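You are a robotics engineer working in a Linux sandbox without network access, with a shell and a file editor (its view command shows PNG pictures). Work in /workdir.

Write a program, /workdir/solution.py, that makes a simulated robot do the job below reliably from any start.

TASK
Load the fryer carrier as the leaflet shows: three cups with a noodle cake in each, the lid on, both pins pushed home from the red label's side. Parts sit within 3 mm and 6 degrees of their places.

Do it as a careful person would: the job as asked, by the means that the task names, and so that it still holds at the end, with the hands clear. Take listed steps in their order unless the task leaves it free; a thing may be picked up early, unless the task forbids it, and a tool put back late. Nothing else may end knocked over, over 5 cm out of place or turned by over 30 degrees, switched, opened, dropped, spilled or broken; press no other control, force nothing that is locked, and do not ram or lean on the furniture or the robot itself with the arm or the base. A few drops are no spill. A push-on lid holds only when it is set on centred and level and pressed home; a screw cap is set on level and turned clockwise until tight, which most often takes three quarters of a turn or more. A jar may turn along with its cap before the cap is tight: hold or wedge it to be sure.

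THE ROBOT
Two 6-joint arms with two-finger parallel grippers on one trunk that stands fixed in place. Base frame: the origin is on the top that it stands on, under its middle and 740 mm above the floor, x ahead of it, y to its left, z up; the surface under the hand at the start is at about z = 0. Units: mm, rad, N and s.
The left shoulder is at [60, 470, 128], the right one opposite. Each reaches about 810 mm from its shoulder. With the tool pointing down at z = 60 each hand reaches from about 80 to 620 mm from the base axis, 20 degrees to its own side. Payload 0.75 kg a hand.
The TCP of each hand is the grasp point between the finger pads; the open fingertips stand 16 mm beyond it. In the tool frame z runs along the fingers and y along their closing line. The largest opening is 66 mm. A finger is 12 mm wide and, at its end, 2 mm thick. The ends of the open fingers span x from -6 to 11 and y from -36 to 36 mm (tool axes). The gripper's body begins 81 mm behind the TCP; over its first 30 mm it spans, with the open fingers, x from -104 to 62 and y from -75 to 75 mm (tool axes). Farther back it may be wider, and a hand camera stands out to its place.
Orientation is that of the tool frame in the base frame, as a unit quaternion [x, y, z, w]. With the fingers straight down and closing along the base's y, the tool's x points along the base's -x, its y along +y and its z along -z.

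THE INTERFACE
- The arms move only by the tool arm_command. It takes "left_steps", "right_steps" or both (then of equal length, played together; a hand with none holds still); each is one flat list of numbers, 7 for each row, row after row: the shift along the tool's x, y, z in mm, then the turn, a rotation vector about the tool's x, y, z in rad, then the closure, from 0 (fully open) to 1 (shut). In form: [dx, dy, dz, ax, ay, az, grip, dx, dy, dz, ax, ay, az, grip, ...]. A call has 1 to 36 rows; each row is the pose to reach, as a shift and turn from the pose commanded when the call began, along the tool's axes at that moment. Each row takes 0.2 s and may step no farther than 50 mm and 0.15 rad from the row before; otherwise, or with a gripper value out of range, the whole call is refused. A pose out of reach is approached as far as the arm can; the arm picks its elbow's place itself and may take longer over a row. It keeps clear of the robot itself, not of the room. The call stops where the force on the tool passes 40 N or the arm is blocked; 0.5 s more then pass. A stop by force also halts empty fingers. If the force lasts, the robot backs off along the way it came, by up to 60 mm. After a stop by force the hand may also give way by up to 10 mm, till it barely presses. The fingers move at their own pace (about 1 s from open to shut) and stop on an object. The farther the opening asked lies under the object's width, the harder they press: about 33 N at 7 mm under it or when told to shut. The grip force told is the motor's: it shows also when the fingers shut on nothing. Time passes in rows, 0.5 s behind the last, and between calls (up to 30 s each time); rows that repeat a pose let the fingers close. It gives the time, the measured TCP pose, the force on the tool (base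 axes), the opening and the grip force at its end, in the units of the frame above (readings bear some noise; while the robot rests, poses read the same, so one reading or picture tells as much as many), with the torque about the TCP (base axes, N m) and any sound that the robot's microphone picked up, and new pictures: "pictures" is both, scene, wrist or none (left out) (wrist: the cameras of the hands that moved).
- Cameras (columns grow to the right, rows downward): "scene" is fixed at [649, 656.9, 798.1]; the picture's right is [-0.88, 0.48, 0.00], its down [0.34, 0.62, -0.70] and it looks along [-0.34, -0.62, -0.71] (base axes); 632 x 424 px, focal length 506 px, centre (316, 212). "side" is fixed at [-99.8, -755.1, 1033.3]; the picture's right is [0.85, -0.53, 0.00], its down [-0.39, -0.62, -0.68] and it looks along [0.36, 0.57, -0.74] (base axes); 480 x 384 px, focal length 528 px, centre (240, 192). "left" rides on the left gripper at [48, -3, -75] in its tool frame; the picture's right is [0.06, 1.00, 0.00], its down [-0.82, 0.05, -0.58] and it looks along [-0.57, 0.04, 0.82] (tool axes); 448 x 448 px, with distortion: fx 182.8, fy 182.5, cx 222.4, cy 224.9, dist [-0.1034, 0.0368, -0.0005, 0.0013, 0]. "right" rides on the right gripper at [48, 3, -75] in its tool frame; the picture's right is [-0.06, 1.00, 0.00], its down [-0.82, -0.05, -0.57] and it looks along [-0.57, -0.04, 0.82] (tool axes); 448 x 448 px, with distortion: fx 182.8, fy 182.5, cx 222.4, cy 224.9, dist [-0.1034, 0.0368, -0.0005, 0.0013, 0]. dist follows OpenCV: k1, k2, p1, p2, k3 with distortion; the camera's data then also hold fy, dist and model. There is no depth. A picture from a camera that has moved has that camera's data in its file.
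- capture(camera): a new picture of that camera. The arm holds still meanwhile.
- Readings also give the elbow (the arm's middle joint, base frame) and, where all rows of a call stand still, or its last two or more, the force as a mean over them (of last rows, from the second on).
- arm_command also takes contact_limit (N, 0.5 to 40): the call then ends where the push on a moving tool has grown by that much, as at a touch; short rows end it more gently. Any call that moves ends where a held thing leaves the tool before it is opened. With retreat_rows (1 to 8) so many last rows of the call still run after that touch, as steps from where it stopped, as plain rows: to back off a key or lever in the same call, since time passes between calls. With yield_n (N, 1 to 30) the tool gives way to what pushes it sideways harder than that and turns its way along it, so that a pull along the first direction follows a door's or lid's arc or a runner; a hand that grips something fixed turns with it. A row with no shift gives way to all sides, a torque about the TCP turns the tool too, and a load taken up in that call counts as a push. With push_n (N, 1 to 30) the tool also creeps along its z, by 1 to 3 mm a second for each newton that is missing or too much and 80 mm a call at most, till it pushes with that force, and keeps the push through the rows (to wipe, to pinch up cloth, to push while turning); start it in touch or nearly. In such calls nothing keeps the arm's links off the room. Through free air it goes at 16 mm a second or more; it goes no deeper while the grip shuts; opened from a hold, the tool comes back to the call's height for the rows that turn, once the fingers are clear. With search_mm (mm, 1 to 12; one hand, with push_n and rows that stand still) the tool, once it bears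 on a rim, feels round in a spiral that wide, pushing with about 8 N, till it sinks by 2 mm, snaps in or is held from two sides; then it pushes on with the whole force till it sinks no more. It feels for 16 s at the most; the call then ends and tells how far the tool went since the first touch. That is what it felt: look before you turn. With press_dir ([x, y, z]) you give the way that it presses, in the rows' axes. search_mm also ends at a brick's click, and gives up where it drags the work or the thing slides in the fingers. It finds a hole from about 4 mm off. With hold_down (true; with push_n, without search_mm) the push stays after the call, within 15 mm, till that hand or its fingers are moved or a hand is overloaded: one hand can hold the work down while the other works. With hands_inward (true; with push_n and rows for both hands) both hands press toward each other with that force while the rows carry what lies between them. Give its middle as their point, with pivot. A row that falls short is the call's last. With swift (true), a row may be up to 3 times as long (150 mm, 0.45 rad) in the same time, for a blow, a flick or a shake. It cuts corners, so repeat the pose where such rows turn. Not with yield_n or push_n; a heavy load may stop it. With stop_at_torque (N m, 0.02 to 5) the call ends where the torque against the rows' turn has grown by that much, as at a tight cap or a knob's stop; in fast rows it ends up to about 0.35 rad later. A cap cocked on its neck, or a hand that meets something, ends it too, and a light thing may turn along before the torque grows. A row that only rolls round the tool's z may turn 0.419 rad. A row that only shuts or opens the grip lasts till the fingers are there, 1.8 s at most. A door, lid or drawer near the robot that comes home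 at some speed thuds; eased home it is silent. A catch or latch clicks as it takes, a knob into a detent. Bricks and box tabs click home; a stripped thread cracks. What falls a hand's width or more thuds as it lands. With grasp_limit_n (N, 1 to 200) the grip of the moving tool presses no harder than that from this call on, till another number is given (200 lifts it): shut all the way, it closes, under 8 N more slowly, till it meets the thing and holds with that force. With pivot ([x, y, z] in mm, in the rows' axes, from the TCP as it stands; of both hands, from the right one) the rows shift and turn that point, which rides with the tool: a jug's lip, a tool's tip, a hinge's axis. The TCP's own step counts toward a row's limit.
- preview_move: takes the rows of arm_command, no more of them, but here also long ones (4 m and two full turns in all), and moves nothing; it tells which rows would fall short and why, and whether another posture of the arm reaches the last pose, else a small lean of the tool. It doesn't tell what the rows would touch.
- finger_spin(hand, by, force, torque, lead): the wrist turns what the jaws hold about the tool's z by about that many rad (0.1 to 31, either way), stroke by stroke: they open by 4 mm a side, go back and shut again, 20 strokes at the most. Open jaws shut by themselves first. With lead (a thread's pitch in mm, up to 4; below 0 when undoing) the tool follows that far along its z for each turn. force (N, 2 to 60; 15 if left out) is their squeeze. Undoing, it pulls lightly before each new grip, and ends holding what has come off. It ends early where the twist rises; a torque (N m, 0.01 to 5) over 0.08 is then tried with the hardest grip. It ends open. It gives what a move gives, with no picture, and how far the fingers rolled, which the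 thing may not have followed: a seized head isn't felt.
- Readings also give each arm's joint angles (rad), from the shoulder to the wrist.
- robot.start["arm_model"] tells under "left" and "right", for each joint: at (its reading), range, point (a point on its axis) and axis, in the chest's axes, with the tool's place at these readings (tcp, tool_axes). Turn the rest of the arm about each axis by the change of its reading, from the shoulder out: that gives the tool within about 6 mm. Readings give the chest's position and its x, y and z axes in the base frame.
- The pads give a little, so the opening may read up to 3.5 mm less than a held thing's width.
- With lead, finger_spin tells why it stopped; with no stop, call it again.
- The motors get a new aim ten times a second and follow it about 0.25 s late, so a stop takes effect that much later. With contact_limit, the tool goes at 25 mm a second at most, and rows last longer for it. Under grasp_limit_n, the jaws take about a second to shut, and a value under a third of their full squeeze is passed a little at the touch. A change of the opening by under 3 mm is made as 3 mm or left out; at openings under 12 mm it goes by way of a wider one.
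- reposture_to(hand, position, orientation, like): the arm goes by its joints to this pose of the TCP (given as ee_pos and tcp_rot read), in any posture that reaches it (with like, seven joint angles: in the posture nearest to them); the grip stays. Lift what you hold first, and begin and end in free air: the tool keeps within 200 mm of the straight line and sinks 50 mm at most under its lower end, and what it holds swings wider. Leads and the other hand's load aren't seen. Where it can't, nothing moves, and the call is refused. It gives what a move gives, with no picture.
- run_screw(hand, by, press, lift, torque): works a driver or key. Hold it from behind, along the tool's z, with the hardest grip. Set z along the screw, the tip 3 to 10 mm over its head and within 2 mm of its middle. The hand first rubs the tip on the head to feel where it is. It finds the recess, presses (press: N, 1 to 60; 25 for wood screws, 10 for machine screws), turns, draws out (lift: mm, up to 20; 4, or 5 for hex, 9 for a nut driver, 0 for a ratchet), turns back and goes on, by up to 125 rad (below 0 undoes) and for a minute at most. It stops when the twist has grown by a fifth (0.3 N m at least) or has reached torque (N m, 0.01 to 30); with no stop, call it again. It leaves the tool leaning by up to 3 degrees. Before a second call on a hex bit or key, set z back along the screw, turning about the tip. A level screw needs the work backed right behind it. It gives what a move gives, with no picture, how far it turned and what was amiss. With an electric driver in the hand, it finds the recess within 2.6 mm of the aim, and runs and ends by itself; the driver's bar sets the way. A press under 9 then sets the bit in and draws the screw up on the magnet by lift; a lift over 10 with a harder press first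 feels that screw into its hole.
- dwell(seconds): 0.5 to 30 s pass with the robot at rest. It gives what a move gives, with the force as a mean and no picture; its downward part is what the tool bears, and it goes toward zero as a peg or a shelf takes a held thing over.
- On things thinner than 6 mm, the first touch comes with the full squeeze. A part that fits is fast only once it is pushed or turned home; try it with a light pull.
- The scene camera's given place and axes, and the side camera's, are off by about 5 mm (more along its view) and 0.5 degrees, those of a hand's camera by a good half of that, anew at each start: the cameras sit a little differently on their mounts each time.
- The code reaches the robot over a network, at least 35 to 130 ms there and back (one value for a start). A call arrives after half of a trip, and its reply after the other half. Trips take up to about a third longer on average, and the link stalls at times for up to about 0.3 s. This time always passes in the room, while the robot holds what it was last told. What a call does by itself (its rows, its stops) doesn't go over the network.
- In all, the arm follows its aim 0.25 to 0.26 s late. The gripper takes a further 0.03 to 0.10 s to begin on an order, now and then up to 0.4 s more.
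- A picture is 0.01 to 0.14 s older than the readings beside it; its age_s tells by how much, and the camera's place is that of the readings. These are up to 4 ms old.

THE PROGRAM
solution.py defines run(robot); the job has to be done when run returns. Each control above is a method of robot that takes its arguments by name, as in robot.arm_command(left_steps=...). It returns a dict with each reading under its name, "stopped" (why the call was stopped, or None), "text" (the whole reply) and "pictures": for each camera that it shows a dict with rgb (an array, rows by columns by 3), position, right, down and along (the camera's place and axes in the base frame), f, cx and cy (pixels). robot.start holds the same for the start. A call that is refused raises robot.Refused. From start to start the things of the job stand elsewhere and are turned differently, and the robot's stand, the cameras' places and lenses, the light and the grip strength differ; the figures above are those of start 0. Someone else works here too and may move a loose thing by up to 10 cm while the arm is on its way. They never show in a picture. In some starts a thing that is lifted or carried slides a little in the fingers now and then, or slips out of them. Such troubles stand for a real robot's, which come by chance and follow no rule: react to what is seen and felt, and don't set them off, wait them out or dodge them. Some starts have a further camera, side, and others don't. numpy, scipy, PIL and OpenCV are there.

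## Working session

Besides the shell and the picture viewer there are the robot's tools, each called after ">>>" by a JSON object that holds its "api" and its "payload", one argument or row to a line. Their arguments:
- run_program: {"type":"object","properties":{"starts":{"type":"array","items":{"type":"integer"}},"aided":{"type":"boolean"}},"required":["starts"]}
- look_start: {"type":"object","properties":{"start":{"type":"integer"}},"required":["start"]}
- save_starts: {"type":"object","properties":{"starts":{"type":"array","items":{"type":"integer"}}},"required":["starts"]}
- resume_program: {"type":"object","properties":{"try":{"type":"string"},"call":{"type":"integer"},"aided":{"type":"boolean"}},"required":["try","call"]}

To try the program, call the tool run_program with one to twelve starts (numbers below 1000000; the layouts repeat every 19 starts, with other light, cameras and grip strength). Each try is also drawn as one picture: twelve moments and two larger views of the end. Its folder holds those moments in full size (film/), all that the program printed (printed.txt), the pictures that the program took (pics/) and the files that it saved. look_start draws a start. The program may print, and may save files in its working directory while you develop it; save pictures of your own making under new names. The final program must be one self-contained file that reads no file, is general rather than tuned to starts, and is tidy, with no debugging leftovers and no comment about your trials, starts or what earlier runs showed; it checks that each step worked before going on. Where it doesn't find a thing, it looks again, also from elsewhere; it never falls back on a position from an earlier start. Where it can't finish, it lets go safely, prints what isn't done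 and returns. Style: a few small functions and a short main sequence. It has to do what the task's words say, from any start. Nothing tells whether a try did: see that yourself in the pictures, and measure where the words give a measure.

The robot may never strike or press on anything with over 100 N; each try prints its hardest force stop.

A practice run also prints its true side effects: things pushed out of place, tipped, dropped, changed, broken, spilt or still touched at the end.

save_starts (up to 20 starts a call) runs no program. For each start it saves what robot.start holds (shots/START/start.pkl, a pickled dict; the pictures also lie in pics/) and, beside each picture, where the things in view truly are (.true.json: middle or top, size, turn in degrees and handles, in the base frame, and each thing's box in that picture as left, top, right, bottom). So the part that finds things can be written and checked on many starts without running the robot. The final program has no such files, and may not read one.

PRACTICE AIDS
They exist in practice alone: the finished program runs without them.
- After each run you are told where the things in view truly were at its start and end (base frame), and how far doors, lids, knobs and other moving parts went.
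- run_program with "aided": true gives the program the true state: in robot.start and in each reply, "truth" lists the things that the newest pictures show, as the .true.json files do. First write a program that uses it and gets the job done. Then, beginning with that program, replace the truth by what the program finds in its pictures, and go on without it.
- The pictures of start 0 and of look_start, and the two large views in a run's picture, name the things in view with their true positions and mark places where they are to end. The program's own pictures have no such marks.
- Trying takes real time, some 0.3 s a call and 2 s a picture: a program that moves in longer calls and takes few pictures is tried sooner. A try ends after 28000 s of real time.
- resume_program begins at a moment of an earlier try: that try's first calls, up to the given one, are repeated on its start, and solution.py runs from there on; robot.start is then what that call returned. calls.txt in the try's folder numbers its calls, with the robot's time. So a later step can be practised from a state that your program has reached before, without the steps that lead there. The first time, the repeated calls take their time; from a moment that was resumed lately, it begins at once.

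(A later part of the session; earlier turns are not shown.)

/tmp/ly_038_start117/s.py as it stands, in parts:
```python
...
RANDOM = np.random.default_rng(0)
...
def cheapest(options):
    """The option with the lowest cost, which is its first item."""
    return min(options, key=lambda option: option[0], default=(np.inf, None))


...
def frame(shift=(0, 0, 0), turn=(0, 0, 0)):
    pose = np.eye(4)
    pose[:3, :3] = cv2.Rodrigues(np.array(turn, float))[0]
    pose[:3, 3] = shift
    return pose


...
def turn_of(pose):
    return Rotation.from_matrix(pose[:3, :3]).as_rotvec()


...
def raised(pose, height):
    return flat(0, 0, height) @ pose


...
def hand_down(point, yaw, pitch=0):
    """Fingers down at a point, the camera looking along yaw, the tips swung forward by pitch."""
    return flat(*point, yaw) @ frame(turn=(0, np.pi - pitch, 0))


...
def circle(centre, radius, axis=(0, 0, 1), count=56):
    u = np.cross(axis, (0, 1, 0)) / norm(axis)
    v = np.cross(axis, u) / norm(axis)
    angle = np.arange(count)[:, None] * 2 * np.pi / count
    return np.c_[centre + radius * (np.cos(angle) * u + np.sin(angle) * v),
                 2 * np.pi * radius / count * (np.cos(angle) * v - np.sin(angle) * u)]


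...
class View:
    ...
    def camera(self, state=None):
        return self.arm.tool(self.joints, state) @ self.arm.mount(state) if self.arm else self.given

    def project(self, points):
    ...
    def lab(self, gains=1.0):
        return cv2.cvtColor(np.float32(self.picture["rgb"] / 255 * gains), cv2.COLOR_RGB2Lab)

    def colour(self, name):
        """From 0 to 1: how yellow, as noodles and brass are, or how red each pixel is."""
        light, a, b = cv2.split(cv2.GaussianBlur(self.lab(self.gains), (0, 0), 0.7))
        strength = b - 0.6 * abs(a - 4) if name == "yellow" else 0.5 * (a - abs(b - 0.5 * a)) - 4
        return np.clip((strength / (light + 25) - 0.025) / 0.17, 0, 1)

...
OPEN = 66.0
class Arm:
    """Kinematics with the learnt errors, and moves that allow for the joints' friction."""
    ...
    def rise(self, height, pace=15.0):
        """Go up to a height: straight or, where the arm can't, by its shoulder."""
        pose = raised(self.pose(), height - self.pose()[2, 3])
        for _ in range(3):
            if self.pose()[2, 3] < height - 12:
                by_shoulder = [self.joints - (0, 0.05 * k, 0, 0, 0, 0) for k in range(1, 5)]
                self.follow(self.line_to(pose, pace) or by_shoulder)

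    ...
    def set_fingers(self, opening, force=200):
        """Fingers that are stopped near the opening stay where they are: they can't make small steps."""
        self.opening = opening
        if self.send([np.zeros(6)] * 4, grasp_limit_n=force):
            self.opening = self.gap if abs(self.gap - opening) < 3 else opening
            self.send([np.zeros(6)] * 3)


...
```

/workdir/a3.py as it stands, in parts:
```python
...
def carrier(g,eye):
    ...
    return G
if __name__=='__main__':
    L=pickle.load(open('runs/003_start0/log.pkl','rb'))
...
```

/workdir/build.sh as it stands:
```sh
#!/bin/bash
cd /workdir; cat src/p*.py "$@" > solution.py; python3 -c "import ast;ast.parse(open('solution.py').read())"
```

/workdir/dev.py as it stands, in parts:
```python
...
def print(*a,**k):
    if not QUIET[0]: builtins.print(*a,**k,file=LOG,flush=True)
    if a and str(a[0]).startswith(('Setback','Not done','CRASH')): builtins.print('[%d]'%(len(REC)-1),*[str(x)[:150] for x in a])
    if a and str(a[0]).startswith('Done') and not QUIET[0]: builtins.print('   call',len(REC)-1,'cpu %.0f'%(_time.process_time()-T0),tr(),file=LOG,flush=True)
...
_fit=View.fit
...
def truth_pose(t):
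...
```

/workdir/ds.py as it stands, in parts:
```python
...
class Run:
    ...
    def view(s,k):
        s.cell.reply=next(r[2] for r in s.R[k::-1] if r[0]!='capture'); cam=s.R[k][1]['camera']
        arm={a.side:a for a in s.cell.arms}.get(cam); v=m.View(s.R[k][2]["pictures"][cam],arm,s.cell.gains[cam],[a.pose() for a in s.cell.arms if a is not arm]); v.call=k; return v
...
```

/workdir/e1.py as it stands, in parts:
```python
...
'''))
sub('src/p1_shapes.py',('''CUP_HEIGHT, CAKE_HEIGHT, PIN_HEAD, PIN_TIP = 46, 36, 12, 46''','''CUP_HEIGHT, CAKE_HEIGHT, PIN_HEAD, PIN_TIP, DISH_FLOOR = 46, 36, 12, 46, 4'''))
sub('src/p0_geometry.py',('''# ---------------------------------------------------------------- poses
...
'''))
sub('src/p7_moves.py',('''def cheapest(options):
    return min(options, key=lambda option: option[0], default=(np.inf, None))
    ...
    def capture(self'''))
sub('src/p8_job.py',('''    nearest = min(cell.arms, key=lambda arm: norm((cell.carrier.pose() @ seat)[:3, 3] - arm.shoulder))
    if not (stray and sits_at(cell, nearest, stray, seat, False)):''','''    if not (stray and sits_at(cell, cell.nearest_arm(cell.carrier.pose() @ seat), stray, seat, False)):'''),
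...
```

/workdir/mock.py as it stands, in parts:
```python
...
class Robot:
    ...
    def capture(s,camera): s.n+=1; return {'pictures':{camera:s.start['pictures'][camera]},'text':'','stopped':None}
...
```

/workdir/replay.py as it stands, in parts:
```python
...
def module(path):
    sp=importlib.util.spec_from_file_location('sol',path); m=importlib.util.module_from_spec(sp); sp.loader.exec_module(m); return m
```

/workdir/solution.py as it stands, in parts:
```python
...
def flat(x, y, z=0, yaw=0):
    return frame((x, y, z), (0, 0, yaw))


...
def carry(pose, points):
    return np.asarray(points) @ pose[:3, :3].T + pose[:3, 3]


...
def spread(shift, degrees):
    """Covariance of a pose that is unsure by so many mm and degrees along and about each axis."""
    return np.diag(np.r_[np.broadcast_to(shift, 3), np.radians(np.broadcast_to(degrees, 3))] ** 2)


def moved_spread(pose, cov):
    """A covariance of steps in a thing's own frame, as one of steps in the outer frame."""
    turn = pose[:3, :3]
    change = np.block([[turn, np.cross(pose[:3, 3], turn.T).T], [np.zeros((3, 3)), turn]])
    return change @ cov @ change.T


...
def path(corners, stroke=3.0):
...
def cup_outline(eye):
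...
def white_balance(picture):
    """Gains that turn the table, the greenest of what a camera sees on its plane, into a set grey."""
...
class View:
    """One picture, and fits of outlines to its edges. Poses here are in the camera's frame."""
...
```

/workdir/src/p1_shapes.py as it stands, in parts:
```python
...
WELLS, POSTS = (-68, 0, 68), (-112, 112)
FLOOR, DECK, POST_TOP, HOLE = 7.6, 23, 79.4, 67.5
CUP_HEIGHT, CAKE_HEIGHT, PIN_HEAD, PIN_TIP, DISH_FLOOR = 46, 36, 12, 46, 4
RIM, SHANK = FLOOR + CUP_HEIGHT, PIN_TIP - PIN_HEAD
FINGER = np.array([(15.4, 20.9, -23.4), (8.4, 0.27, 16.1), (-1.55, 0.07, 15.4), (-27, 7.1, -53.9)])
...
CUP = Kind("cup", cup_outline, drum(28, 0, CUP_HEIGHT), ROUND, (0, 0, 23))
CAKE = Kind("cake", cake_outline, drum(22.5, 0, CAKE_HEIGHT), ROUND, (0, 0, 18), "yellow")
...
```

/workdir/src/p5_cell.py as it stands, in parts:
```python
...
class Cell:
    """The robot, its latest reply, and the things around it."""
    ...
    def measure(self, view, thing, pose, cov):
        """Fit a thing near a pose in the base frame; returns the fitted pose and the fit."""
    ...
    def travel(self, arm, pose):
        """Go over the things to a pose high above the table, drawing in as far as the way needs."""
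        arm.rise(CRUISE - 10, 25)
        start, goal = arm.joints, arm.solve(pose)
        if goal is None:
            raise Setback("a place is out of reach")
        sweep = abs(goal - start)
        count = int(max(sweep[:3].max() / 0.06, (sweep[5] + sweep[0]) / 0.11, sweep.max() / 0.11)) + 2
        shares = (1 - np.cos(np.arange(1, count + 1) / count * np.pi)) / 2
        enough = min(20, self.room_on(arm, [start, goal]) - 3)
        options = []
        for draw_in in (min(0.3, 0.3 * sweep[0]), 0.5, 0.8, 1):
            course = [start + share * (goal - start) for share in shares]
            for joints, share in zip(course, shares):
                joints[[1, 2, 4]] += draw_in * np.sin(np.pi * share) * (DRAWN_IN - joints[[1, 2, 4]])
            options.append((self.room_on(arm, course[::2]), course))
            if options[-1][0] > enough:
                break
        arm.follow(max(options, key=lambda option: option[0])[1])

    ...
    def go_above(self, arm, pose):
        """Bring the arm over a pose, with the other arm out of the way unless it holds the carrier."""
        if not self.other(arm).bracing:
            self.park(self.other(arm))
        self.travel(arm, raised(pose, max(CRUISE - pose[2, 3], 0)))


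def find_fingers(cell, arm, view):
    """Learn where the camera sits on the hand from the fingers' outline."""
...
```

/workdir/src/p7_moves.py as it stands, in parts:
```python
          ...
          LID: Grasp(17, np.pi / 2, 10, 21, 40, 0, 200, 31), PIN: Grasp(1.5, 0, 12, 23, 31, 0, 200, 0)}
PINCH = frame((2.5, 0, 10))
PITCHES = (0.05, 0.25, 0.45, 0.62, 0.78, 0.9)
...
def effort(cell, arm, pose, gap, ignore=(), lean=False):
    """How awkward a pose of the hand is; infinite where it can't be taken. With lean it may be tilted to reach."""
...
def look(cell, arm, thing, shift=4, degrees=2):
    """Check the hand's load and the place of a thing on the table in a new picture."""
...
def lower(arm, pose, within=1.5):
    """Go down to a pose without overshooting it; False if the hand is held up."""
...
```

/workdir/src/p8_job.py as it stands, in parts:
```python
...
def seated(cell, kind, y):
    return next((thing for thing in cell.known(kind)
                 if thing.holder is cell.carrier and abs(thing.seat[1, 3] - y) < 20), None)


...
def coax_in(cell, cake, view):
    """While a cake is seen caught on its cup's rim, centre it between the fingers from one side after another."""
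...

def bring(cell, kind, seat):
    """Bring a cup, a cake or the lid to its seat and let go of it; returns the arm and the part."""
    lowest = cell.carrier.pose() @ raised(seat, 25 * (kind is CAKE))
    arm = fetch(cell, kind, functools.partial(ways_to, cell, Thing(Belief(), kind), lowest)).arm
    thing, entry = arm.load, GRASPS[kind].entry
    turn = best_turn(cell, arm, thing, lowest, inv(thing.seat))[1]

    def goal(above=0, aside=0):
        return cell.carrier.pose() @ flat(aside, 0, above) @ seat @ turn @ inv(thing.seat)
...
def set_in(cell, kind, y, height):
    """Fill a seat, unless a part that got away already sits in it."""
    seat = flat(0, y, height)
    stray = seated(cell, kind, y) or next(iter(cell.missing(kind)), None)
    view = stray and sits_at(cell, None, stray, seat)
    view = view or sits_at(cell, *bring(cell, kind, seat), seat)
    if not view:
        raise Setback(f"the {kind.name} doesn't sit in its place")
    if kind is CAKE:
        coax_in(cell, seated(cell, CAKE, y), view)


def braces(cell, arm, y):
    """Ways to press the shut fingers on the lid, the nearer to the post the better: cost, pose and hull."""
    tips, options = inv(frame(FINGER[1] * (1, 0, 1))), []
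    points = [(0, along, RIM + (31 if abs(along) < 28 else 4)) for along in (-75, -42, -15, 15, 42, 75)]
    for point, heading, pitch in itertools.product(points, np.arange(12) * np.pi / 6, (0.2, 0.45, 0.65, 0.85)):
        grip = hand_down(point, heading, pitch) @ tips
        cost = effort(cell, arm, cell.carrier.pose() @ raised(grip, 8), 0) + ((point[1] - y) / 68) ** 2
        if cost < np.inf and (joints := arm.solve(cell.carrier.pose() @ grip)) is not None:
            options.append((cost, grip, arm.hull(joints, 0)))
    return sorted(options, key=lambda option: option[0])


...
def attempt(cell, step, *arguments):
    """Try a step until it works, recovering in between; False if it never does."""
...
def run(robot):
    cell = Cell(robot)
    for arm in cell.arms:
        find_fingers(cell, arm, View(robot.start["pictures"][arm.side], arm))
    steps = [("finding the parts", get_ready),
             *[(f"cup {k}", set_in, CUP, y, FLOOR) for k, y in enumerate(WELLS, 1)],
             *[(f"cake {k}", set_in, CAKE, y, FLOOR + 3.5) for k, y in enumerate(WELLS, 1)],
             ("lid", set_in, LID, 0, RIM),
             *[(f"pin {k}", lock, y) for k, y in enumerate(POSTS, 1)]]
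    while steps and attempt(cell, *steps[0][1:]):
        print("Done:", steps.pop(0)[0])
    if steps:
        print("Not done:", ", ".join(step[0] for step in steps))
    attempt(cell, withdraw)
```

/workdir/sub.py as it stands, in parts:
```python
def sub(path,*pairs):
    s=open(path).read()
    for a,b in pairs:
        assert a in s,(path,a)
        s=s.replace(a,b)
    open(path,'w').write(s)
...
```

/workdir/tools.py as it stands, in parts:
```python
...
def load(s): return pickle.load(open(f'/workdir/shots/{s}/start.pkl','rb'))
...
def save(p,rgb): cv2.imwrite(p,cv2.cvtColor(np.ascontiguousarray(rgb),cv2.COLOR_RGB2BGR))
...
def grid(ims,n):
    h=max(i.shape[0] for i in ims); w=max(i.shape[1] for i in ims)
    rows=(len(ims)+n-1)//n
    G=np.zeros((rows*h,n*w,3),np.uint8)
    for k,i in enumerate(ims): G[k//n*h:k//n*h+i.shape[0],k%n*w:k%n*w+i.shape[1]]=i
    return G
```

>>> {"api": "run_program", "payload": {
  "starts": [124,128],
  "aided": true
}}

```text
start 124: the program ran to its end; ended at 538 s after 366 calls; force stops 0; side effects: none; picture: runs/046_start124/film.png
truly, at the start (base frame, mm): fryer carrier middle [350.0, 48.0, 43.0], turned -88.0 degrees; perforated steel cup middle [425.0, 314.0, 23.0], turned -74.0 degrees; small noodle cake middle [246.0, -173.0, 22.0], turned -97.0 degrees; perforated steel cup middle [539.0, 281.0, 23.0], turned 0.0 degrees; small noodle cake middle [302.0, -255.0, 22.0], turned -57.0 degrees; perforated steel cup middle [331.0, 247.0, 23.0], turned -12.0 degrees; small noodle cake middle [375.0, -189.0, 22.0], turned -17.0 degrees; carrier lid middle [242.0, 452.0, 16.0], turned 47.0 degrees; brass locking pin middle [195.0, 228.0, 9.0], turned 100.0 degrees; brass locking pin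 middle [171.0, 84.0, 9.0], turned 137.0 degrees; white cake dish middle [306.0, -218.0, 8.0], turned -97.0 degrees; leaflet middle [598.0, -235.0, 133.0], turned -87.0 degrees
truly, at the end (base frame, mm): fryer carrier middle [350.0, 48.0, 43.0], turned -88.0 degrees; perforated steel cup middle [425.0, 314.0, 23.0], turned -74.0 degrees; small noodle cake middle [107.0, -35.0, 18.0], turned 3.0 degrees; perforated steel cup middle [539.0, 281.0, 23.0], turned 0.0 degrees; small noodle cake middle [302.0, -255.0, 22.0], turned -57.0 degrees; perforated steel cup middle [331.0, 247.0, 23.0], turned -12.0 degrees; small noodle cake middle [375.0, -189.0, 22.0], turned -17.0 degrees; carrier lid middle [242.0, 452.0, 16.0], turned 47.0 degrees; brass locking pin middle [195.0, 228.0, 9.0], turned 100.0 degrees; brass locking pin middle [171.0, 84.0, 9.0], turned 137.0 degrees; white cake dish middle [306.0, -218.0, 8.0], turned -97.0 degrees
[338] Setback: the cake needs another grasp

start 128: the program ran to its end; ended at 613 s after 376 calls; force stops 0; side effects: none; picture: runs/046_start128/film.png
truly, at the start (base frame, mm): fryer carrier middle [387.0, 71.0, 43.0], turned -91.0 degrees; perforated steel cup middle [216.0, 402.0, 23.0], turned 43.0 degrees; small noodle cake middle [133.0, -184.0, 22.0], turned -84.0 degrees; perforated steel cup middle [71.0, 321.0, 23.0], turned -40.0 degrees; small noodle cake middle [205.0, -252.0, 22.0], turned -44.0 degrees; perforated steel cup middle [312.0, 319.0, 23.0], turned -16.0 degrees; small noodle cake middle [262.0, -172.0, 22.0], turned -4.0 degrees; carrier lid middle [534.0, 392.0, 16.0], turned 68.0 degrees; brass locking pin middle [134.0, -4.0, 9.0], turned 72.0 degrees;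 brass locking pin middle [402.0, -126.0, 9.0], turned -118.0 degrees; white cake dish middle [201.0, -215.0, 8.0], turned -84.0 degrees; leaflet middle [631.0, -169.0, 133.0], turned -91.0 degrees
truly, at the end (base frame, mm): fryer carrier middle [387.0, 71.0, 43.0], turned -91.0 degrees; perforated steel cup middle [216.0, 402.0, 23.0], turned 43.0 degrees; small noodle cake middle [214.0, 1.0, 18.0], turned -116.0 degrees; perforated steel cup middle [71.0, 321.0, 23.0], turned -40.0 degrees; small noodle cake middle [205.0, -254.0, 22.0], turned -46.0 degrees; perforated steel cup middle [312.0, 319.0, 23.0], turned -16.0 degrees; small noodle cake middle [201.0, -201.0, 27.0], turned -112.0 degrees; carrier lid middle [534.0, 392.0, 16.0], turned 68.0 degrees; brass locking pin middle [134.0, -4.0, 9.0], turned 72.0 degrees; brass locking pin middle [402.0, -126.0, 9.0], turned -118.0 degrees; white cake dish middle [201.0, -215.0, 8.0], turned -84.0 degrees; leaflet middle [631.0, -169.0, 133.0], turned -91.0 degrees
[291] Setback: the right arm stopped in row 4 (right hand): the held thing left the tool; the commanded pose is now the measured one
[299] Setback: the cake has slipped
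```

```bash
cd /workdir; grep -h "DROP\|^VAR\|^gap" runs/046_*/log.txt | tr '\n' ' ' | sed 's/VAR/\nVAR/g' | sort
```

```text
VAR 0 gap 44.6 [163.0, -30.0, 18.0] DROP flat 0.24 h 25 tilt 0 [ 0.8 -2.9] yaw 3 
VAR 0 gap 44.8 [106.0, -32.0, 18.0] DROP flat 0.25 h 25 tilt 0 [ 0.1 -4.1] yaw 0 
VAR 0 gap 44.8 [109.0, -31.0, 18.0] DROP flat 0.24 h 27 tilt 0 [ 0.1 -8.2] yaw 6 
VAR 0 gap 45.1 [214.0, 2.0, 18.0] DROP flat 0.24 h 26 tilt 0 [1.  0.3] yaw 0 
VAR 0 gap 45.4 [165.0, -31.0, 18.0] DROP flat 0.25 h 24 tilt 0 [ 1.3 -4.8] yaw 0 
VAR 0 gap 45.4 [208.0, 1.0, 18.0] DROP flat 0.25 h 26 tilt 0 [-0.3  5.1] yaw 5 
VAR 0 gap 45.4 [228.0, 2.0, 18.0] DROP flat 0.25 h 27 tilt 0 [  4.1 -11.3] yaw -1 
VAR 0 gap 45.4 [229.0, -3.0, 18.0] DROP flat 0.24 h 25 tilt 0 [  0.8 -14.3] yaw 1 
VAR 1 DROP flat 0.24 h 25 tilt 0 [1.6 5.6] yaw -2 
VAR 1 DROP flat 0.24 h 26 tilt 0 [-1.  -0.3] yaw 1 
VAR 1 DROP flat 0.24 h 27 tilt 0 [-0.2 -3.2] yaw -359 
VAR 1 DROP flat 0.24 h 27 tilt 0 [0.2 3.2] yaw -1 
VAR 1 DROP flat 0.25 h 0 tilt 0 [0. 0.] yaw 0 
VAR 1 DROP flat 0.25 h 24 tilt 0 [-10.7   1.3] yaw 1 
VAR 1 DROP flat 0.25 h 25 tilt 0 [0. 0.] yaw 0 
VAR 1 DROP flat 0.25 h 26 tilt 0 [1.  0.3] yaw 1 
VAR 2 DROP flat 0.24 h 24 tilt 0 [-1.  -0.3] yaw 0 
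VAR 2 DROP flat 0.24 h 24 tilt 1 [-2.1  7.7] yaw 1 
VAR 2 DROP flat 0.24 h 27 tilt 0 [-0.4 -2.2] yaw 2 
VAR 2 DROP flat 0.25 h 25 tilt 0 [0. 0.] yaw 0 
VAR 2 DROP flat 0.25 h 26 tilt 0 [-1.6  9.9] yaw -2 
VAR 2 DROP flat 0.25 h 26 tilt 0 [0. 0.] yaw 0 
VAR 2 DROP flat 0.25 h 26 tilt 1 [-1.6 -5.6] yaw 0 
VAR 2 DROP flat 0.25 h 27 tilt 0 [-0.8  2.9] yaw -1 
```

```bash
cd /workdir && cat replay.py tools.py | head -60; ./build.sh dev.py; cp solution.py /tmp/s_dev.py; cat > cd1.py <<'EOF'
# dataset of seated cakes: rectified patches with fitted carrier and cup poses
import sys,glob,os,re; os.environ['OMP_NUM_THREADS']=os.environ['OPENBLAS_NUM_THREADS']='1'
from replay import *; from numpy.linalg import inv,norm
os.makedirs('/tmp/cd',exist_ok=True); os.chdir('/tmp/cd'); m=module('/tmp/s_dev.py'); m.QUIET[0]=True
D=[]
for d in sorted(sum([glob.glob('/workdir/runs/'+p) for p in sys.argv[2:]],[])):
    if not os.path.exists(d+'/rec.pkl'): continue
    R=pickle.load(open(d+'/rec.pkl','rb')); CAMS=pickle.load(open(d+'/moves.pkl','rb'))[1]; L=open(d+'/log.txt').read()
    gains={n:m.white_balance(p) for n,p in R[0][2]['pictures'].items()}
    for k,*xy in re.findall(r'\[(\d+)\] obse carrier .* at \[ *(\S+) +(\S+) .*\n(?:  yellow 0 .*\n)?  yellow 2 0.0',L):
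        k=int(k); (side,pic),=R[k][2]['pictures'].items(); T=R[k][2]['truth']; cam=CAMS[k]
        C=m.truth_pose([t for t in T if 'fryer' in t['name']][0])[1]; ee=np.array(R[k-1][2][side+'_ee_pos'])
        cake=min([t for t in T if 'noodle' in t['name']],key=lambda t:norm((t['centre']-ee)[:2]))
        if cake['centre'][2]>32: continue
        y=68*round(m.carry(inv(C),cake['centre'])[1]/68); S={}
        for r in R[k:]:
            T2=r[2].get('truth') if r[2].get('pictures') else None
            c=[t for t in T2 or [] if 'fryer' in t['name']]
            if not c: continue
            C2=m.truth_pose(c[0])[1]; g=lambda w:[p for t in T2 if w in t['name'] and norm((p:=m.carry(inv(C2),t['centre'])-(0,y,30)))<7]
            if g('noodle') and g('cup'): S[(*g('noodle')[0],*g('cup')[0])]=np.r_[g('noodle')[0][:2],g('cup')[0][:2]]
        v=m.View(pic,None,gains[side]); v.masked[270:]=True
        g=inv(cam)@C@m.flat(0,y,m.FLOOR)
        def outl(p):
            o=m.cup_outline(inv(p)[:3,3]); return o[o[:,2]>24]
        f=m._fit(v,outl,'plain',g,m.moved_spread(g,m.spread((2,2,1),(.2,.2,.05))))
        D.append(dict(run=os.path.basename(d),k=k,pic=pic,gains=gains[side],cup=f.pose,score=f.score,truth=np.mean(list(S.values()),0),n=len(S),first=list(S.values())[0]))
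    print(d,len(D),flush=True)
pickle.dump(D,open('/workdir/'+sys.argv[1],'wb'))
EOF
python3 cd1.py cd.pkl '03[78]_*' '04[45]_*' | tail -3
```

```text
import pickle,sys,io,contextlib,importlib.util,os,numpy as np
class Replay:
    Refused=RuntimeError
    def __init__(s,R): s.R=R; s.k=0; s.start=R[0][2]
    def __getattr__(s,n):
        def call(**k):
            s.k+=1; assert s.R[s.k][0]==n,(s.k,n,s.R[s.k][0]); return s.R[s.k][2]
        return call
def module(path):
    sp=importlib.util.spec_from_file_location('sol',path); m=importlib.util.module_from_spec(sp); sp.loader.exec_module(m); return m
import pickle, json, numpy as np, cv2
def load(s): return pickle.load(open(f'/workdir/shots/{s}/start.pkl','rb'))
def truth(s):
    T={}
    out=[]
    for c in ['scene','side','left','right']:
        try: t=json.load(open(f'/workdir/shots/{s}/pics/000_{c}.true.json'))['things']
        except FileNotFoundError: continue
        for a in t:
            k=(a['name'],tuple(a['centre']))
            if k not in T: T[k]=a; out.append(a)
    return out
def save(p,rgb): cv2.imwrite(p,cv2.cvtColor(np.ascontiguousarray(rgb),cv2.COLOR_RGB2BGR))
def up(im,k): return cv2.resize(im,None,fx=k,fy=k,interpolation=cv2.INTER_CUBIC)
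def grid(ims,n):
    h=max(i.shape[0] for i in ims); w=max(i.shape[1] for i in ims)
    rows=(len(ims)+n-1)//n
    G=np.zeros((rows*h,n*w,3),np.uint8)
    for k,i in enumerate(ims): G[k//n*h:k//n*h+i.shape[0],k%n*w:k%n*w+i.shape[1]]=i
    return G
/workdir/runs/044_start127 66
/workdir/runs/044_start128 69
/workdir/runs/044_start130 72Traceback (most recent call last):
  File "/workdir/cd1.py", line 12, in <module>
    C=m.truth_pose([t for t in T if 'fryer' in t['name']][0])[1]; ee=np.array(R[k-1][2][side+'_ee_pos'])
                                                                              ~~~~~~~~~^^^^^^^^^^^^^^^^
KeyError: 'right_ee_pos'
```

```bash
cd /workdir && sed -i "s/ee=np.array(R\[k-1\]\[2\]\[side+'_ee_pos'\])/ee=np.array([r[2][side+'_ee_pos'] for r in R[:k] if r[0]=='arm_command'][-1])/" cd1.py && python3 cd1.py cd.pkl '03[78]_*' '04[45]_*' | tail -1; cat > cd2.py <<'EOF'
from replay import *; from tools import *; from numpy.linalg import inv,norm
os.chdir('/tmp/cd'); m=module('/tmp/s_dev.py'); os.chdir('/workdir')
D=pickle.load(open('cd.pkl','rb'))
def rect(d,img,z,step=.5,R=32):
    v=m.View(d['pic'],None,d['gains']); g=np.mgrid[-R:R+.01:step,-R:R+.01:step,:1][...,0].T+(0,0,z)
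    return cv2.remap(img(v),np.float32(v.project(m.carry(d['cup'],g))),None,cv2.INTER_CUBIC)
if __name__=='__main__':
    ims=[]
    for d in D[::2][:40]:
        im=rect(d,lambda v:v.picture['rgb'],37,.4); t=(d['truth'][:2]-d['truth'][2:])
        for a in np.arange(24)*np.pi/12: cv2.circle(im,tuple(np.int32(np.round((t+32+23*np.array([np.cos(a),np.sin(a)]))/.4)).tolist()),0,(255,0,255))
        cv2.putText(im,'%.2f'%d['score'],(0,10),0,.35,(255,0,0)); ims.append(im)
    save('v/r.png',grid(ims,8))
EOF
python3 cd2.py
```

```text
/workdir/runs/045_start128 84
```

View /workdir/v/r.png

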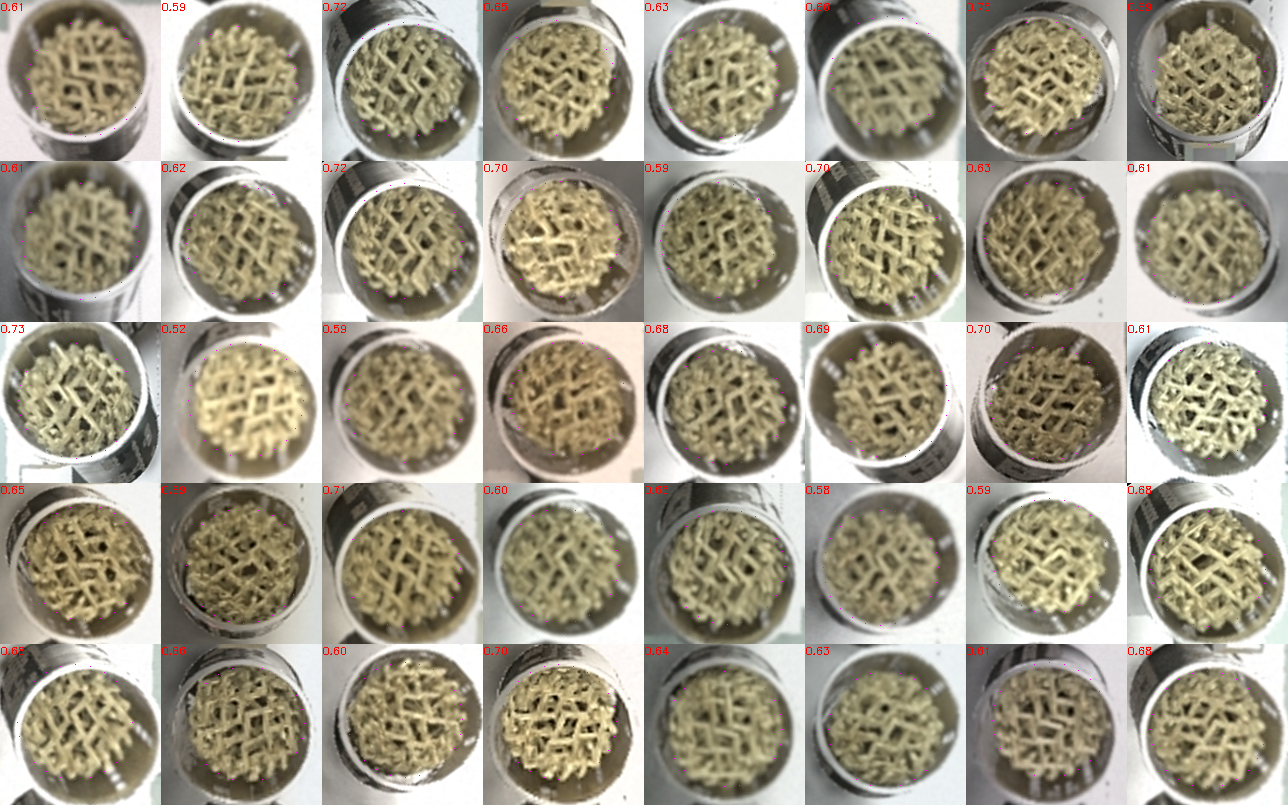

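```bash
cd /workdir && cat > cd3.py <<'EOF'
from cd2 import *
import itertools
def feat(v,kind):
    L,a,b=cv2.split(v.lab(v.gains))
    return b if kind=='b' else b*L/60 if kind=='bL' else L
def meas(d,kind,z,r,w,close,clip):
    st=.5; im=rect(d,lambda v:feat(v,kind),z,st); g=np.mgrid[-32:32.01:st,-32:32.01:st].T; eye=inv(d['cup'])[:3,3]; rr=norm(g,axis=2)
    vis=norm(g+(eye[:2]-g)*(46-z)/(eye[2]-z),axis=2)<24.8
    if close: im=cv2.morphologyEx(np.float32(im*vis),cv2.MORPH_CLOSE,cv2.getStructuringElement(cv2.MORPH_ELLIPSE,(close,close)))
    im=cv2.GaussianBlur(im,(0,0),w/st); gx,gy=[cv2.Sobel(im,cv2.CV_32F,k,1-k) for k in (1,0)]
    ok=norm(g+(eye[:2]-g)*(46-z)/(eye[2]-z),axis=2)<24.8-clip*w
    ring=np.float32(np.exp(-.5*((rr-r)/.6)**2))
    s=-sum(cv2.filter2D(np.float32(G*ok),-1,np.float32(ring*g[...,k]/(rr+1e-6))) for k,G in enumerate((gx,gy)))
    s[rr>4.5]=-1e9; return g[np.unravel_index(s.argmax(),s.shape)]
T=np.array([d['truth'][:2]-d['truth'][2:] for d in D]); E=np.array([inv(d['cup'])[:2,3] for d in D]); E/=norm(E,axis=1)[:,None]
def report(P,*tag):
    e=P-T; al=(e*E).sum(1); ac=np.cross(np.c_[E,0*al],np.c_[e,0*al])[:,2]
    print(*tag,'along %.2f±%.2f across ±%.2f max %.1f'%(al.mean(),al.std(),ac.std(),np.hypot(al-al.mean(),ac).max()))
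if __name__=='__main__':
    report(0*T,'zero')
    for a in itertools.product(('b','bL','L'),(35,),(21.5,22.5),(.7,),(0,9),(0,1.5)): report(np.array([meas(d,*a) for d in D]),*a)
EOF
python3 cd3.py
```

```text
zero along -0.27±1.21 across ±1.49 max 3.6
b 35 21.5 0.7 0 0 along -0.95±1.36 across ±0.74 max 4.4
b 35 21.5 0.7 0 1.5 along -1.90±1.18 across ±0.78 max 4.1
b 35 21.5 0.7 9 0 along -0.72±1.54 across ±0.71 max 4.6
b 35 21.5 0.7 9 1.5 along -1.73±1.31 across ±0.72 max 4.2
b 35 22.5 0.7 0 0 along -1.64±1.21 across ±0.51 max 3.2
b 35 22.5 0.7 0 1.5 along -2.01±0.86 across ±0.50 max 2.2
b 35 22.5 0.7 9 0 along -1.71±1.46 across ±0.57 max 4.3
b 35 22.5 0.7 9 1.5 along -2.13±1.05 across ±0.56 max 2.6
bL 35 21.5 0.7 0 0 along -1.70±0.83 across ±0.83 max 3.3
bL 35 21.5 0.7 0 1.5 along -2.07±0.81 across ±0.78 max 2.6
bL 35 21.5 0.7 9 0 along -1.33±1.14 across ±0.66 max 3.6
bL 35 21.5 0.7 9 1.5 along -2.02±0.86 across ±0.64 max 3.0
bL 35 22.5 0.7 0 0 along -1.54±0.72 across ±0.46 max 1.9
bL 35 22.5 0.7 0 1.5 along -1.60±0.57 across ±0.49 max 2.0
bL 35 22.5 0.7 9 0 along -1.71±1.17 across ±0.51 max 4.3
bL 35 22.5 0.7 9 1.5 along -1.59±0.58 across ±0.52 max 2.0
L 35 21.5 0.7 0 0 along -2.42±0.87 across ±1.04 max 4.1
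L 35 21.5 0.7 0 1.5 along -2.43±0.86 across ±1.01 max 4.6
L 35 21.5 0.7 9 0 along -0.95±1.55 across ±1.83 max 5.7
L 35 21.5 0.7 9 1.5 along -2.12±0.96 across ±0.76 max 3.8
L 35 22.5 0.7 0 0 along -1.65±0.58 across ±0.71 max 3.6
L 35 22.5 0.7 0 1.5 along -1.66±0.59 across ±0.59 max 2.0
L 35 22.5 0.7 9 0 along -1.63±1.51 across ±1.15 max 4.9
L 35 22.5 0.7 9 1.5 along -1.61±0.66 across ±0.85 max 3.5
```

```bash
cd /workdir && cat > cd4.py <<'EOF'
from cd3 import *
def meas2(d,z,r,w,lim,kind):
    v=m.View(d['pic'],None,d['gains']); eye=inv(d['cup'])[:3,3]
    L,a,b=cv2.split(v.lab(v.gains)); img=b*L if kind==0 else b*L*L if kind==1 else v.colour('yellow')*L
    shifts=np.mgrid[-4:4.1:.25,-4:4.1:.25,:1].reshape(3,-1).T
    inner,outer=(shifts[:,None]+m.circle(np.array((0,0,z)),rad,count=112)[:,:3] for rad in (r-w,r+w))
    ok=norm((outer+(eye-outer)*(46-z)/(eye[2]-z))[...,:2],axis=2)<lim
    val=lambda p:cv2.remap(img,np.float32(v.project(m.carry(d['cup'],p))),None,cv2.INTER_LINEAR)
    return shifts[((val(inner)-val(outer))*ok).sum(1).argmax(),:2]
if __name__=='__main__':
  for a in itertools.product((37,38.5),(22.5,23),(1,1.5),(24,25),(0,2)): report(np.array([meas2(d,*a) for d in D]),*a)
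EOF
python3 cd4.py
```

```text
37 22.5 1 24 0 along -0.59±0.81 across ±0.63 max 2.2
37 22.5 1 24 2 along -0.82±0.71 across ±0.60 max 1.9
37 22.5 1 25 0 along -0.60±0.73 across ±0.57 max 2.3
37 22.5 1 25 2 along -0.86±0.75 across ±0.50 max 2.2
37 22.5 1.5 24 0 along -0.72±1.00 across ±0.69 max 2.6
37 22.5 1.5 24 2 along -0.98±0.92 across ±0.67 max 2.3
37 22.5 1.5 25 0 along -0.64±0.79 across ±0.55 max 2.2
37 22.5 1.5 25 2 along -0.96±0.92 across ±0.52 max 2.5
37 23 1 24 0 along -0.01±0.92 across ±0.84 max 3.0
37 23 1 24 2 along -0.45±1.08 across ±0.83 max 3.0
37 23 1 25 0 along -0.12±0.90 across ±0.76 max 2.5
37 23 1 25 2 along -0.63±1.04 across ±0.70 max 2.8
37 23 1.5 24 0 along -0.03±1.11 across ±0.86 max 3.8
37 23 1.5 24 2 along -0.57±1.33 across ±0.89 max 3.2
37 23 1.5 25 0 along -0.27±1.11 across ±0.76 max 2.8
37 23 1.5 25 2 along -0.77±1.20 across ±0.75 max 2.9
38.5 22.5 1 24 0 along 0.18±0.99 across ±0.69 max 2.7
38.5 22.5 1 24 2 along -0.04±0.99 across ±0.68 max 2.4
38.5 22.5 1 25 0 along 0.29±0.86 across ±0.62 max 2.3
38.5 22.5 1 25 2 along -0.08±0.92 across ±0.56 max 2.5
38.5 22.5 1.5 24 0 along 0.22±1.22 across ±0.75 max 3.2
38.5 22.5 1.5 24 2 along -0.16±1.20 across ±0.74 max 2.9
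38.5 22.5 1.5 25 0 along 0.18±1.00 across ±0.59 max 2.4
38.5 22.5 1.5 25 2 along -0.20±1.07 across ±0.59 max 2.6
38.5 23 1 24 0 along 0.88±1.09 across ±1.04 max 3.6
38.5 23 1 24 2 along 0.34±1.29 across ±0.96 max 3.3
38.5 23 1 25 0 along 0.69±1.11 across ±0.92 max 2.9
38.5 23 1 25 2 along 0.14±1.32 across ±0.88 max 3.3
38.5 23 1.5 24 0 along 0.86±1.35 across ±1.01 max 4.5
38.5 23 1.5 24 2 along 0.11±1.67 across ±1.02 max 3.9
38.5 23 1.5 25 0 along 0.60±1.38 across ±0.88 max 3.1
38.5 23 1.5 25 2 along -0.02±1.47 across ±0.86 max 3.3
```

```bash
cd /workdir && cat > cd5.py <<'EOF'
from cd3 import *
import functools
@functools.cache
def imgs(i):
    d=D[i]; v=m.View(d['pic'],None,d['gains']); L,a,b=cv2.split(v.lab(v.gains)); return v,(b*L,b*L*L,v.colour('yellow')*L,v.colour('yellow')*L*L)
def meas3(i,z,r,w,lim,kind):
    d=D[i]; v,I=imgs(i); eye=inv(d['cup'])[:3,3]
    grid=np.mgrid[-30:30.1:.5,-30:30.1:.5,z:z+1][...,0].T; rad=norm(grid[...,:2],axis=2)
    top=cv2.GaussianBlur(cv2.remap(I[kind],np.float32(v.project(m.carry(d['cup'],grid))),None,cv2.INTER_CUBIC),(0,0),w)
    ok=norm((grid+(eye-grid)*(46-z)/(eye[2]-z))[...,:2],axis=2)<lim
    disc=np.tanh((r-rad)/.7)
    s=sum(cv2.filter2D(a*ok,-1,b) for a,b in zip(np.gradient(top),np.gradient(disc)))
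    return grid[rad<4][s[rad<4].argmax(),:2]
if __name__=='__main__':
  out=[]
  for a in itertools.product((35,37,39,40),(22,22.5,23),(1.4,2.2),(23.3,24,24.7),(0,1,2,3)):
    P=np.array([meas3(i,*a) for i in range(len(D))]); out.append((np.sqrt(((P-T)**2).sum(1).mean()),a,P))
  out.sort(key=lambda o:o[0])
  for e,a,P in out[:14]: report(P,'%.2f'%e,*a,'gain %.2f'%((P*T).sum()/(T*T).sum()))
EOF
python3 cd5.py
```

```text
0.75 39 22 1.4 24 2 gain 0.82 along 0.08±0.60 across ±0.45 max 1.6
0.76 39 22 1.4 24.7 2 gain 0.80 along 0.12±0.61 across ±0.45 max 1.7
0.78 39 22 1.4 24.7 3 gain 0.88 along 0.23±0.57 across ±0.47 max 1.9
0.80 39 22 1.4 24.7 0 gain 0.87 along 0.27±0.59 across ±0.45 max 1.9
0.81 39 22 1.4 24 3 gain 0.91 along 0.22±0.62 across ±0.47 max 1.9
0.83 37 22.5 1.4 23.3 1 gain 1.01 along -0.25±0.58 across ±0.54 max 1.9
0.83 39 22 2.2 24.7 3 gain 0.81 along 0.15±0.64 across ±0.51 max 1.7
0.84 37 22.5 1.4 24.7 1 gain 0.92 along -0.38±0.53 across ±0.51 max 1.9
0.84 39 22 1.4 23.3 3 gain 0.92 along 0.21±0.65 across ±0.47 max 1.9
0.84 39 22 2.2 24.7 0 gain 0.82 along 0.19±0.64 across ±0.51 max 1.9
0.84 39 22 1.4 24 0 gain 0.89 along 0.27±0.64 across ±0.47 max 1.9
0.84 37 22.5 1.4 24.7 3 gain 0.90 along -0.53±0.49 across ±0.44 max 1.9
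0.85 39 22 1.4 23.3 2 gain 0.85 along 0.03±0.68 across ±0.50 max 1.9
0.86 39 22 2.2 24 3 gain 0.85 along 0.13±0.69 across ±0.49 max 1.9
```

```bash
cd /workdir && rm -rf src_bak3 && cp -r src src_bak3 && python3 - <<'EOF'
from sub import *
sub('src/p8_job.py',("def bring(cell, kind, seat):",'''def off_centre(cell, view, cup):
    """How far the cake lies from its cup's middle, in the carrier's axes: its top is a bright disc."""
    local = inv(view.camera()) @ cell.measure(view, cup, cup.pose(), spread(1, 0.2))[0] @ frame(turn=-turn_of(cup.seat))
    eye, grid = inv(local)[:3, 3], np.mgrid[-30:30.1:0.5, -30:30.1:0.5, 38:39][..., 0].T
    bright = view.colour("yellow") * view.lab(view.gains)[..., 0] ** 2
    top = cv2.remap(bright, np.float32(view.project(carry(local, grid))), None, cv2.INTER_CUBIC)
    through_rim = grid + (eye - grid) * ((CUP_HEIGHT - grid) / (eye - grid))[..., 2:]
    shown, radius = norm(through_rim[..., :2], axis=2) < 24.7, norm(grid[..., :2], axis=2)
    slopes = zip(np.gradient(cv2.GaussianBlur(top, (0, 0), 1.4)), np.gradient(np.tanh((22.25 - radius) / 0.7)))
    match = sum(cv2.filter2D(seen * shown, -1, disc) for seen, disc in slopes)
    return grid[radius < 4][match[radius < 4].argmax()] * (1, 1, 0)


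def nudge(cell, arm, y, offset):
    """Draw a cake across its cup's floor with a light touch on its top."""
    grips = [hand_down((0, y, CAKE_SEAT + CAKE_HEIGHT - 2.5) + offset, heading, pitch) @ inv(TIPS)
             for heading in np.arange(12) * np.pi / 6 for pitch in PITCHES]
    pose = cheapest((effort(cell, arm, pose := cell.carrier.pose() @ grip, 20, cell.things), pose) for grip in grips)[1]
    cell.go_above(arm, pose)
    arm.set_fingers(20)
    arm.slide(raised(pose, 12), 15)
    lower(arm, raised(pose, 5), 1)
    arm.slide(pose, 1.5)
    arm.slide(frame(cell.carrier.pose()[:3, :3] @ -offset) @ arm.pose(), 0.7)
    arm.rise(pose[2, 3] + 75, 8)
    arm.set_fingers(OPEN)


def centre(cell, arm, y):
    """Bring a cake that has landed by its cup's wall to the middle."""
    for _ in range(4):
        offset = off_centre(cell, look(cell, arm, cell.carrier), seated(cell, CUP, y))
        if norm(offset) < 1.7:
            return
        nudge(cell, arm, y, offset)


def bring(cell, kind, seat):'''),
("        coax_in(cell, seated(cell, CAKE, y), view)\n","        coax_in(cell, seated(cell, CAKE, y), view)\n        centre(cell, cell.moved_last, y)\n"),
("    tips, options = inv(frame(FINGER[1] * (1, 0, 1))), []\n","    options = []\n"),("heading, pitch) @ tips","heading, pitch) @ inv(TIPS)"),
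("CAKE, y, FLOOR + 3.5)","CAKE, y, CAKE_SEAT)"))
sub('src/p7_moves.py',("PINCH = frame((2.5, 0, 10))","PINCH, TIPS = frame((2.5, 0, 10)), frame(FINGER[1] * (1, 0, 1))"))
sub('src/p1_shapes.py',("RIM, SHANK = FLOOR + CUP_HEIGHT, PIN_TIP - PIN_HEAD","CAKE_SEAT, RIM, SHANK = FLOOR + 3.5, FLOOR + CUP_HEIGHT, PIN_TIP - PIN_HEAD"))
sub('src/p8_job.py',("20, cell.things), pose)","20, inside), pose)"),("    pose = cheapest((effort(cell, arm, pose :=","    inside = [seated(cell, kind, y) for kind in (CUP, CAKE)]\n    pose = cheapest((effort(cell, arm, pose :="))
EOF
cat > xn.py <<'EOF'

def cake_truth(cell,y):
    C=cell.carrier.pose(); p=carry(C,(0,y,30))
    a,b=[min([t for t in TRUTH[0] if x in t['name']],key=lambda t:norm(t['centre']-p)) for x in ('noodle','cup')]
    return np.subtract(a['centre'],b['centre'])@C[:3,:3],a['tilt']
_nudge=nudge; _slide=Arm.slide
def nudge(cell,arm,y,offset):
    a=cake_truth(cell,y)[0]; S=[]
    def slide(self,pose,pace=12.):
        _slide(self,pose,pace)
        if pace<2:
            cell.robot.capture(camera=arm.side)
        S.append(((inv(cell.carrier.pose())@self.pose()@TIPS)[:3,3]-(0,y,0),cell.reply[arm.side+'_force'][2],*cake_truth(cell,y)))
    Arm.slide=slide
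    try: _nudge(cell,arm,y,offset)
    finally: Arm.slide=_slide
    cell.robot.capture(camera=arm.side); b=cake_truth(cell,y)[0]; u=-offset/norm(offset); M=np.array([u,(-u[1],u[0],0),(0,0,1)])
    print('NUDGE',arm.side[0],'p%.2f want %.1f'%(np.arccos(-arm.pose()[2,2]),norm(offset)),'from',(M@a)[:2],'z %.1f %.1f F %.1f %.1f %.1f'%(S[-2][0][2],S[-1][0][2],S[-3][1],S[-2][1],S[-1][1]),'tip',(M@(S[-1][0]-S[-2][0]))[:2],'cake',(M@S[-2][2])[:2],(M@S[-1][2])[:2],'t',S[-1][3],'end',(M@b)[:2])
def _run(robot):
    cell=Cell(robot)
    for arm in cell.arms: find_fingers(cell, arm, View(robot.start["pictures"][arm.side], arm))
    attempt(cell,get_ready)
    for y in WELLS: attempt(cell,set_in,CUP,y,FLOOR)
    for y in WELLS:
        attempt(cell,set_in,CAKE,y,FLOOR+3.5); arm=cell.moved_last
        for k in range(2):
            a=RANDOM.uniform(0,7); nudge(cell,arm,y,3*np.array((np.cos(a),np.sin(a),0))); centre(cell,arm,y)
EOF
./build.sh dev.py && timeout 300 python3 mock.py 0 0; ./build.sh dev.py xn.py
```

```text
0 calls 493 41s DONE 
```

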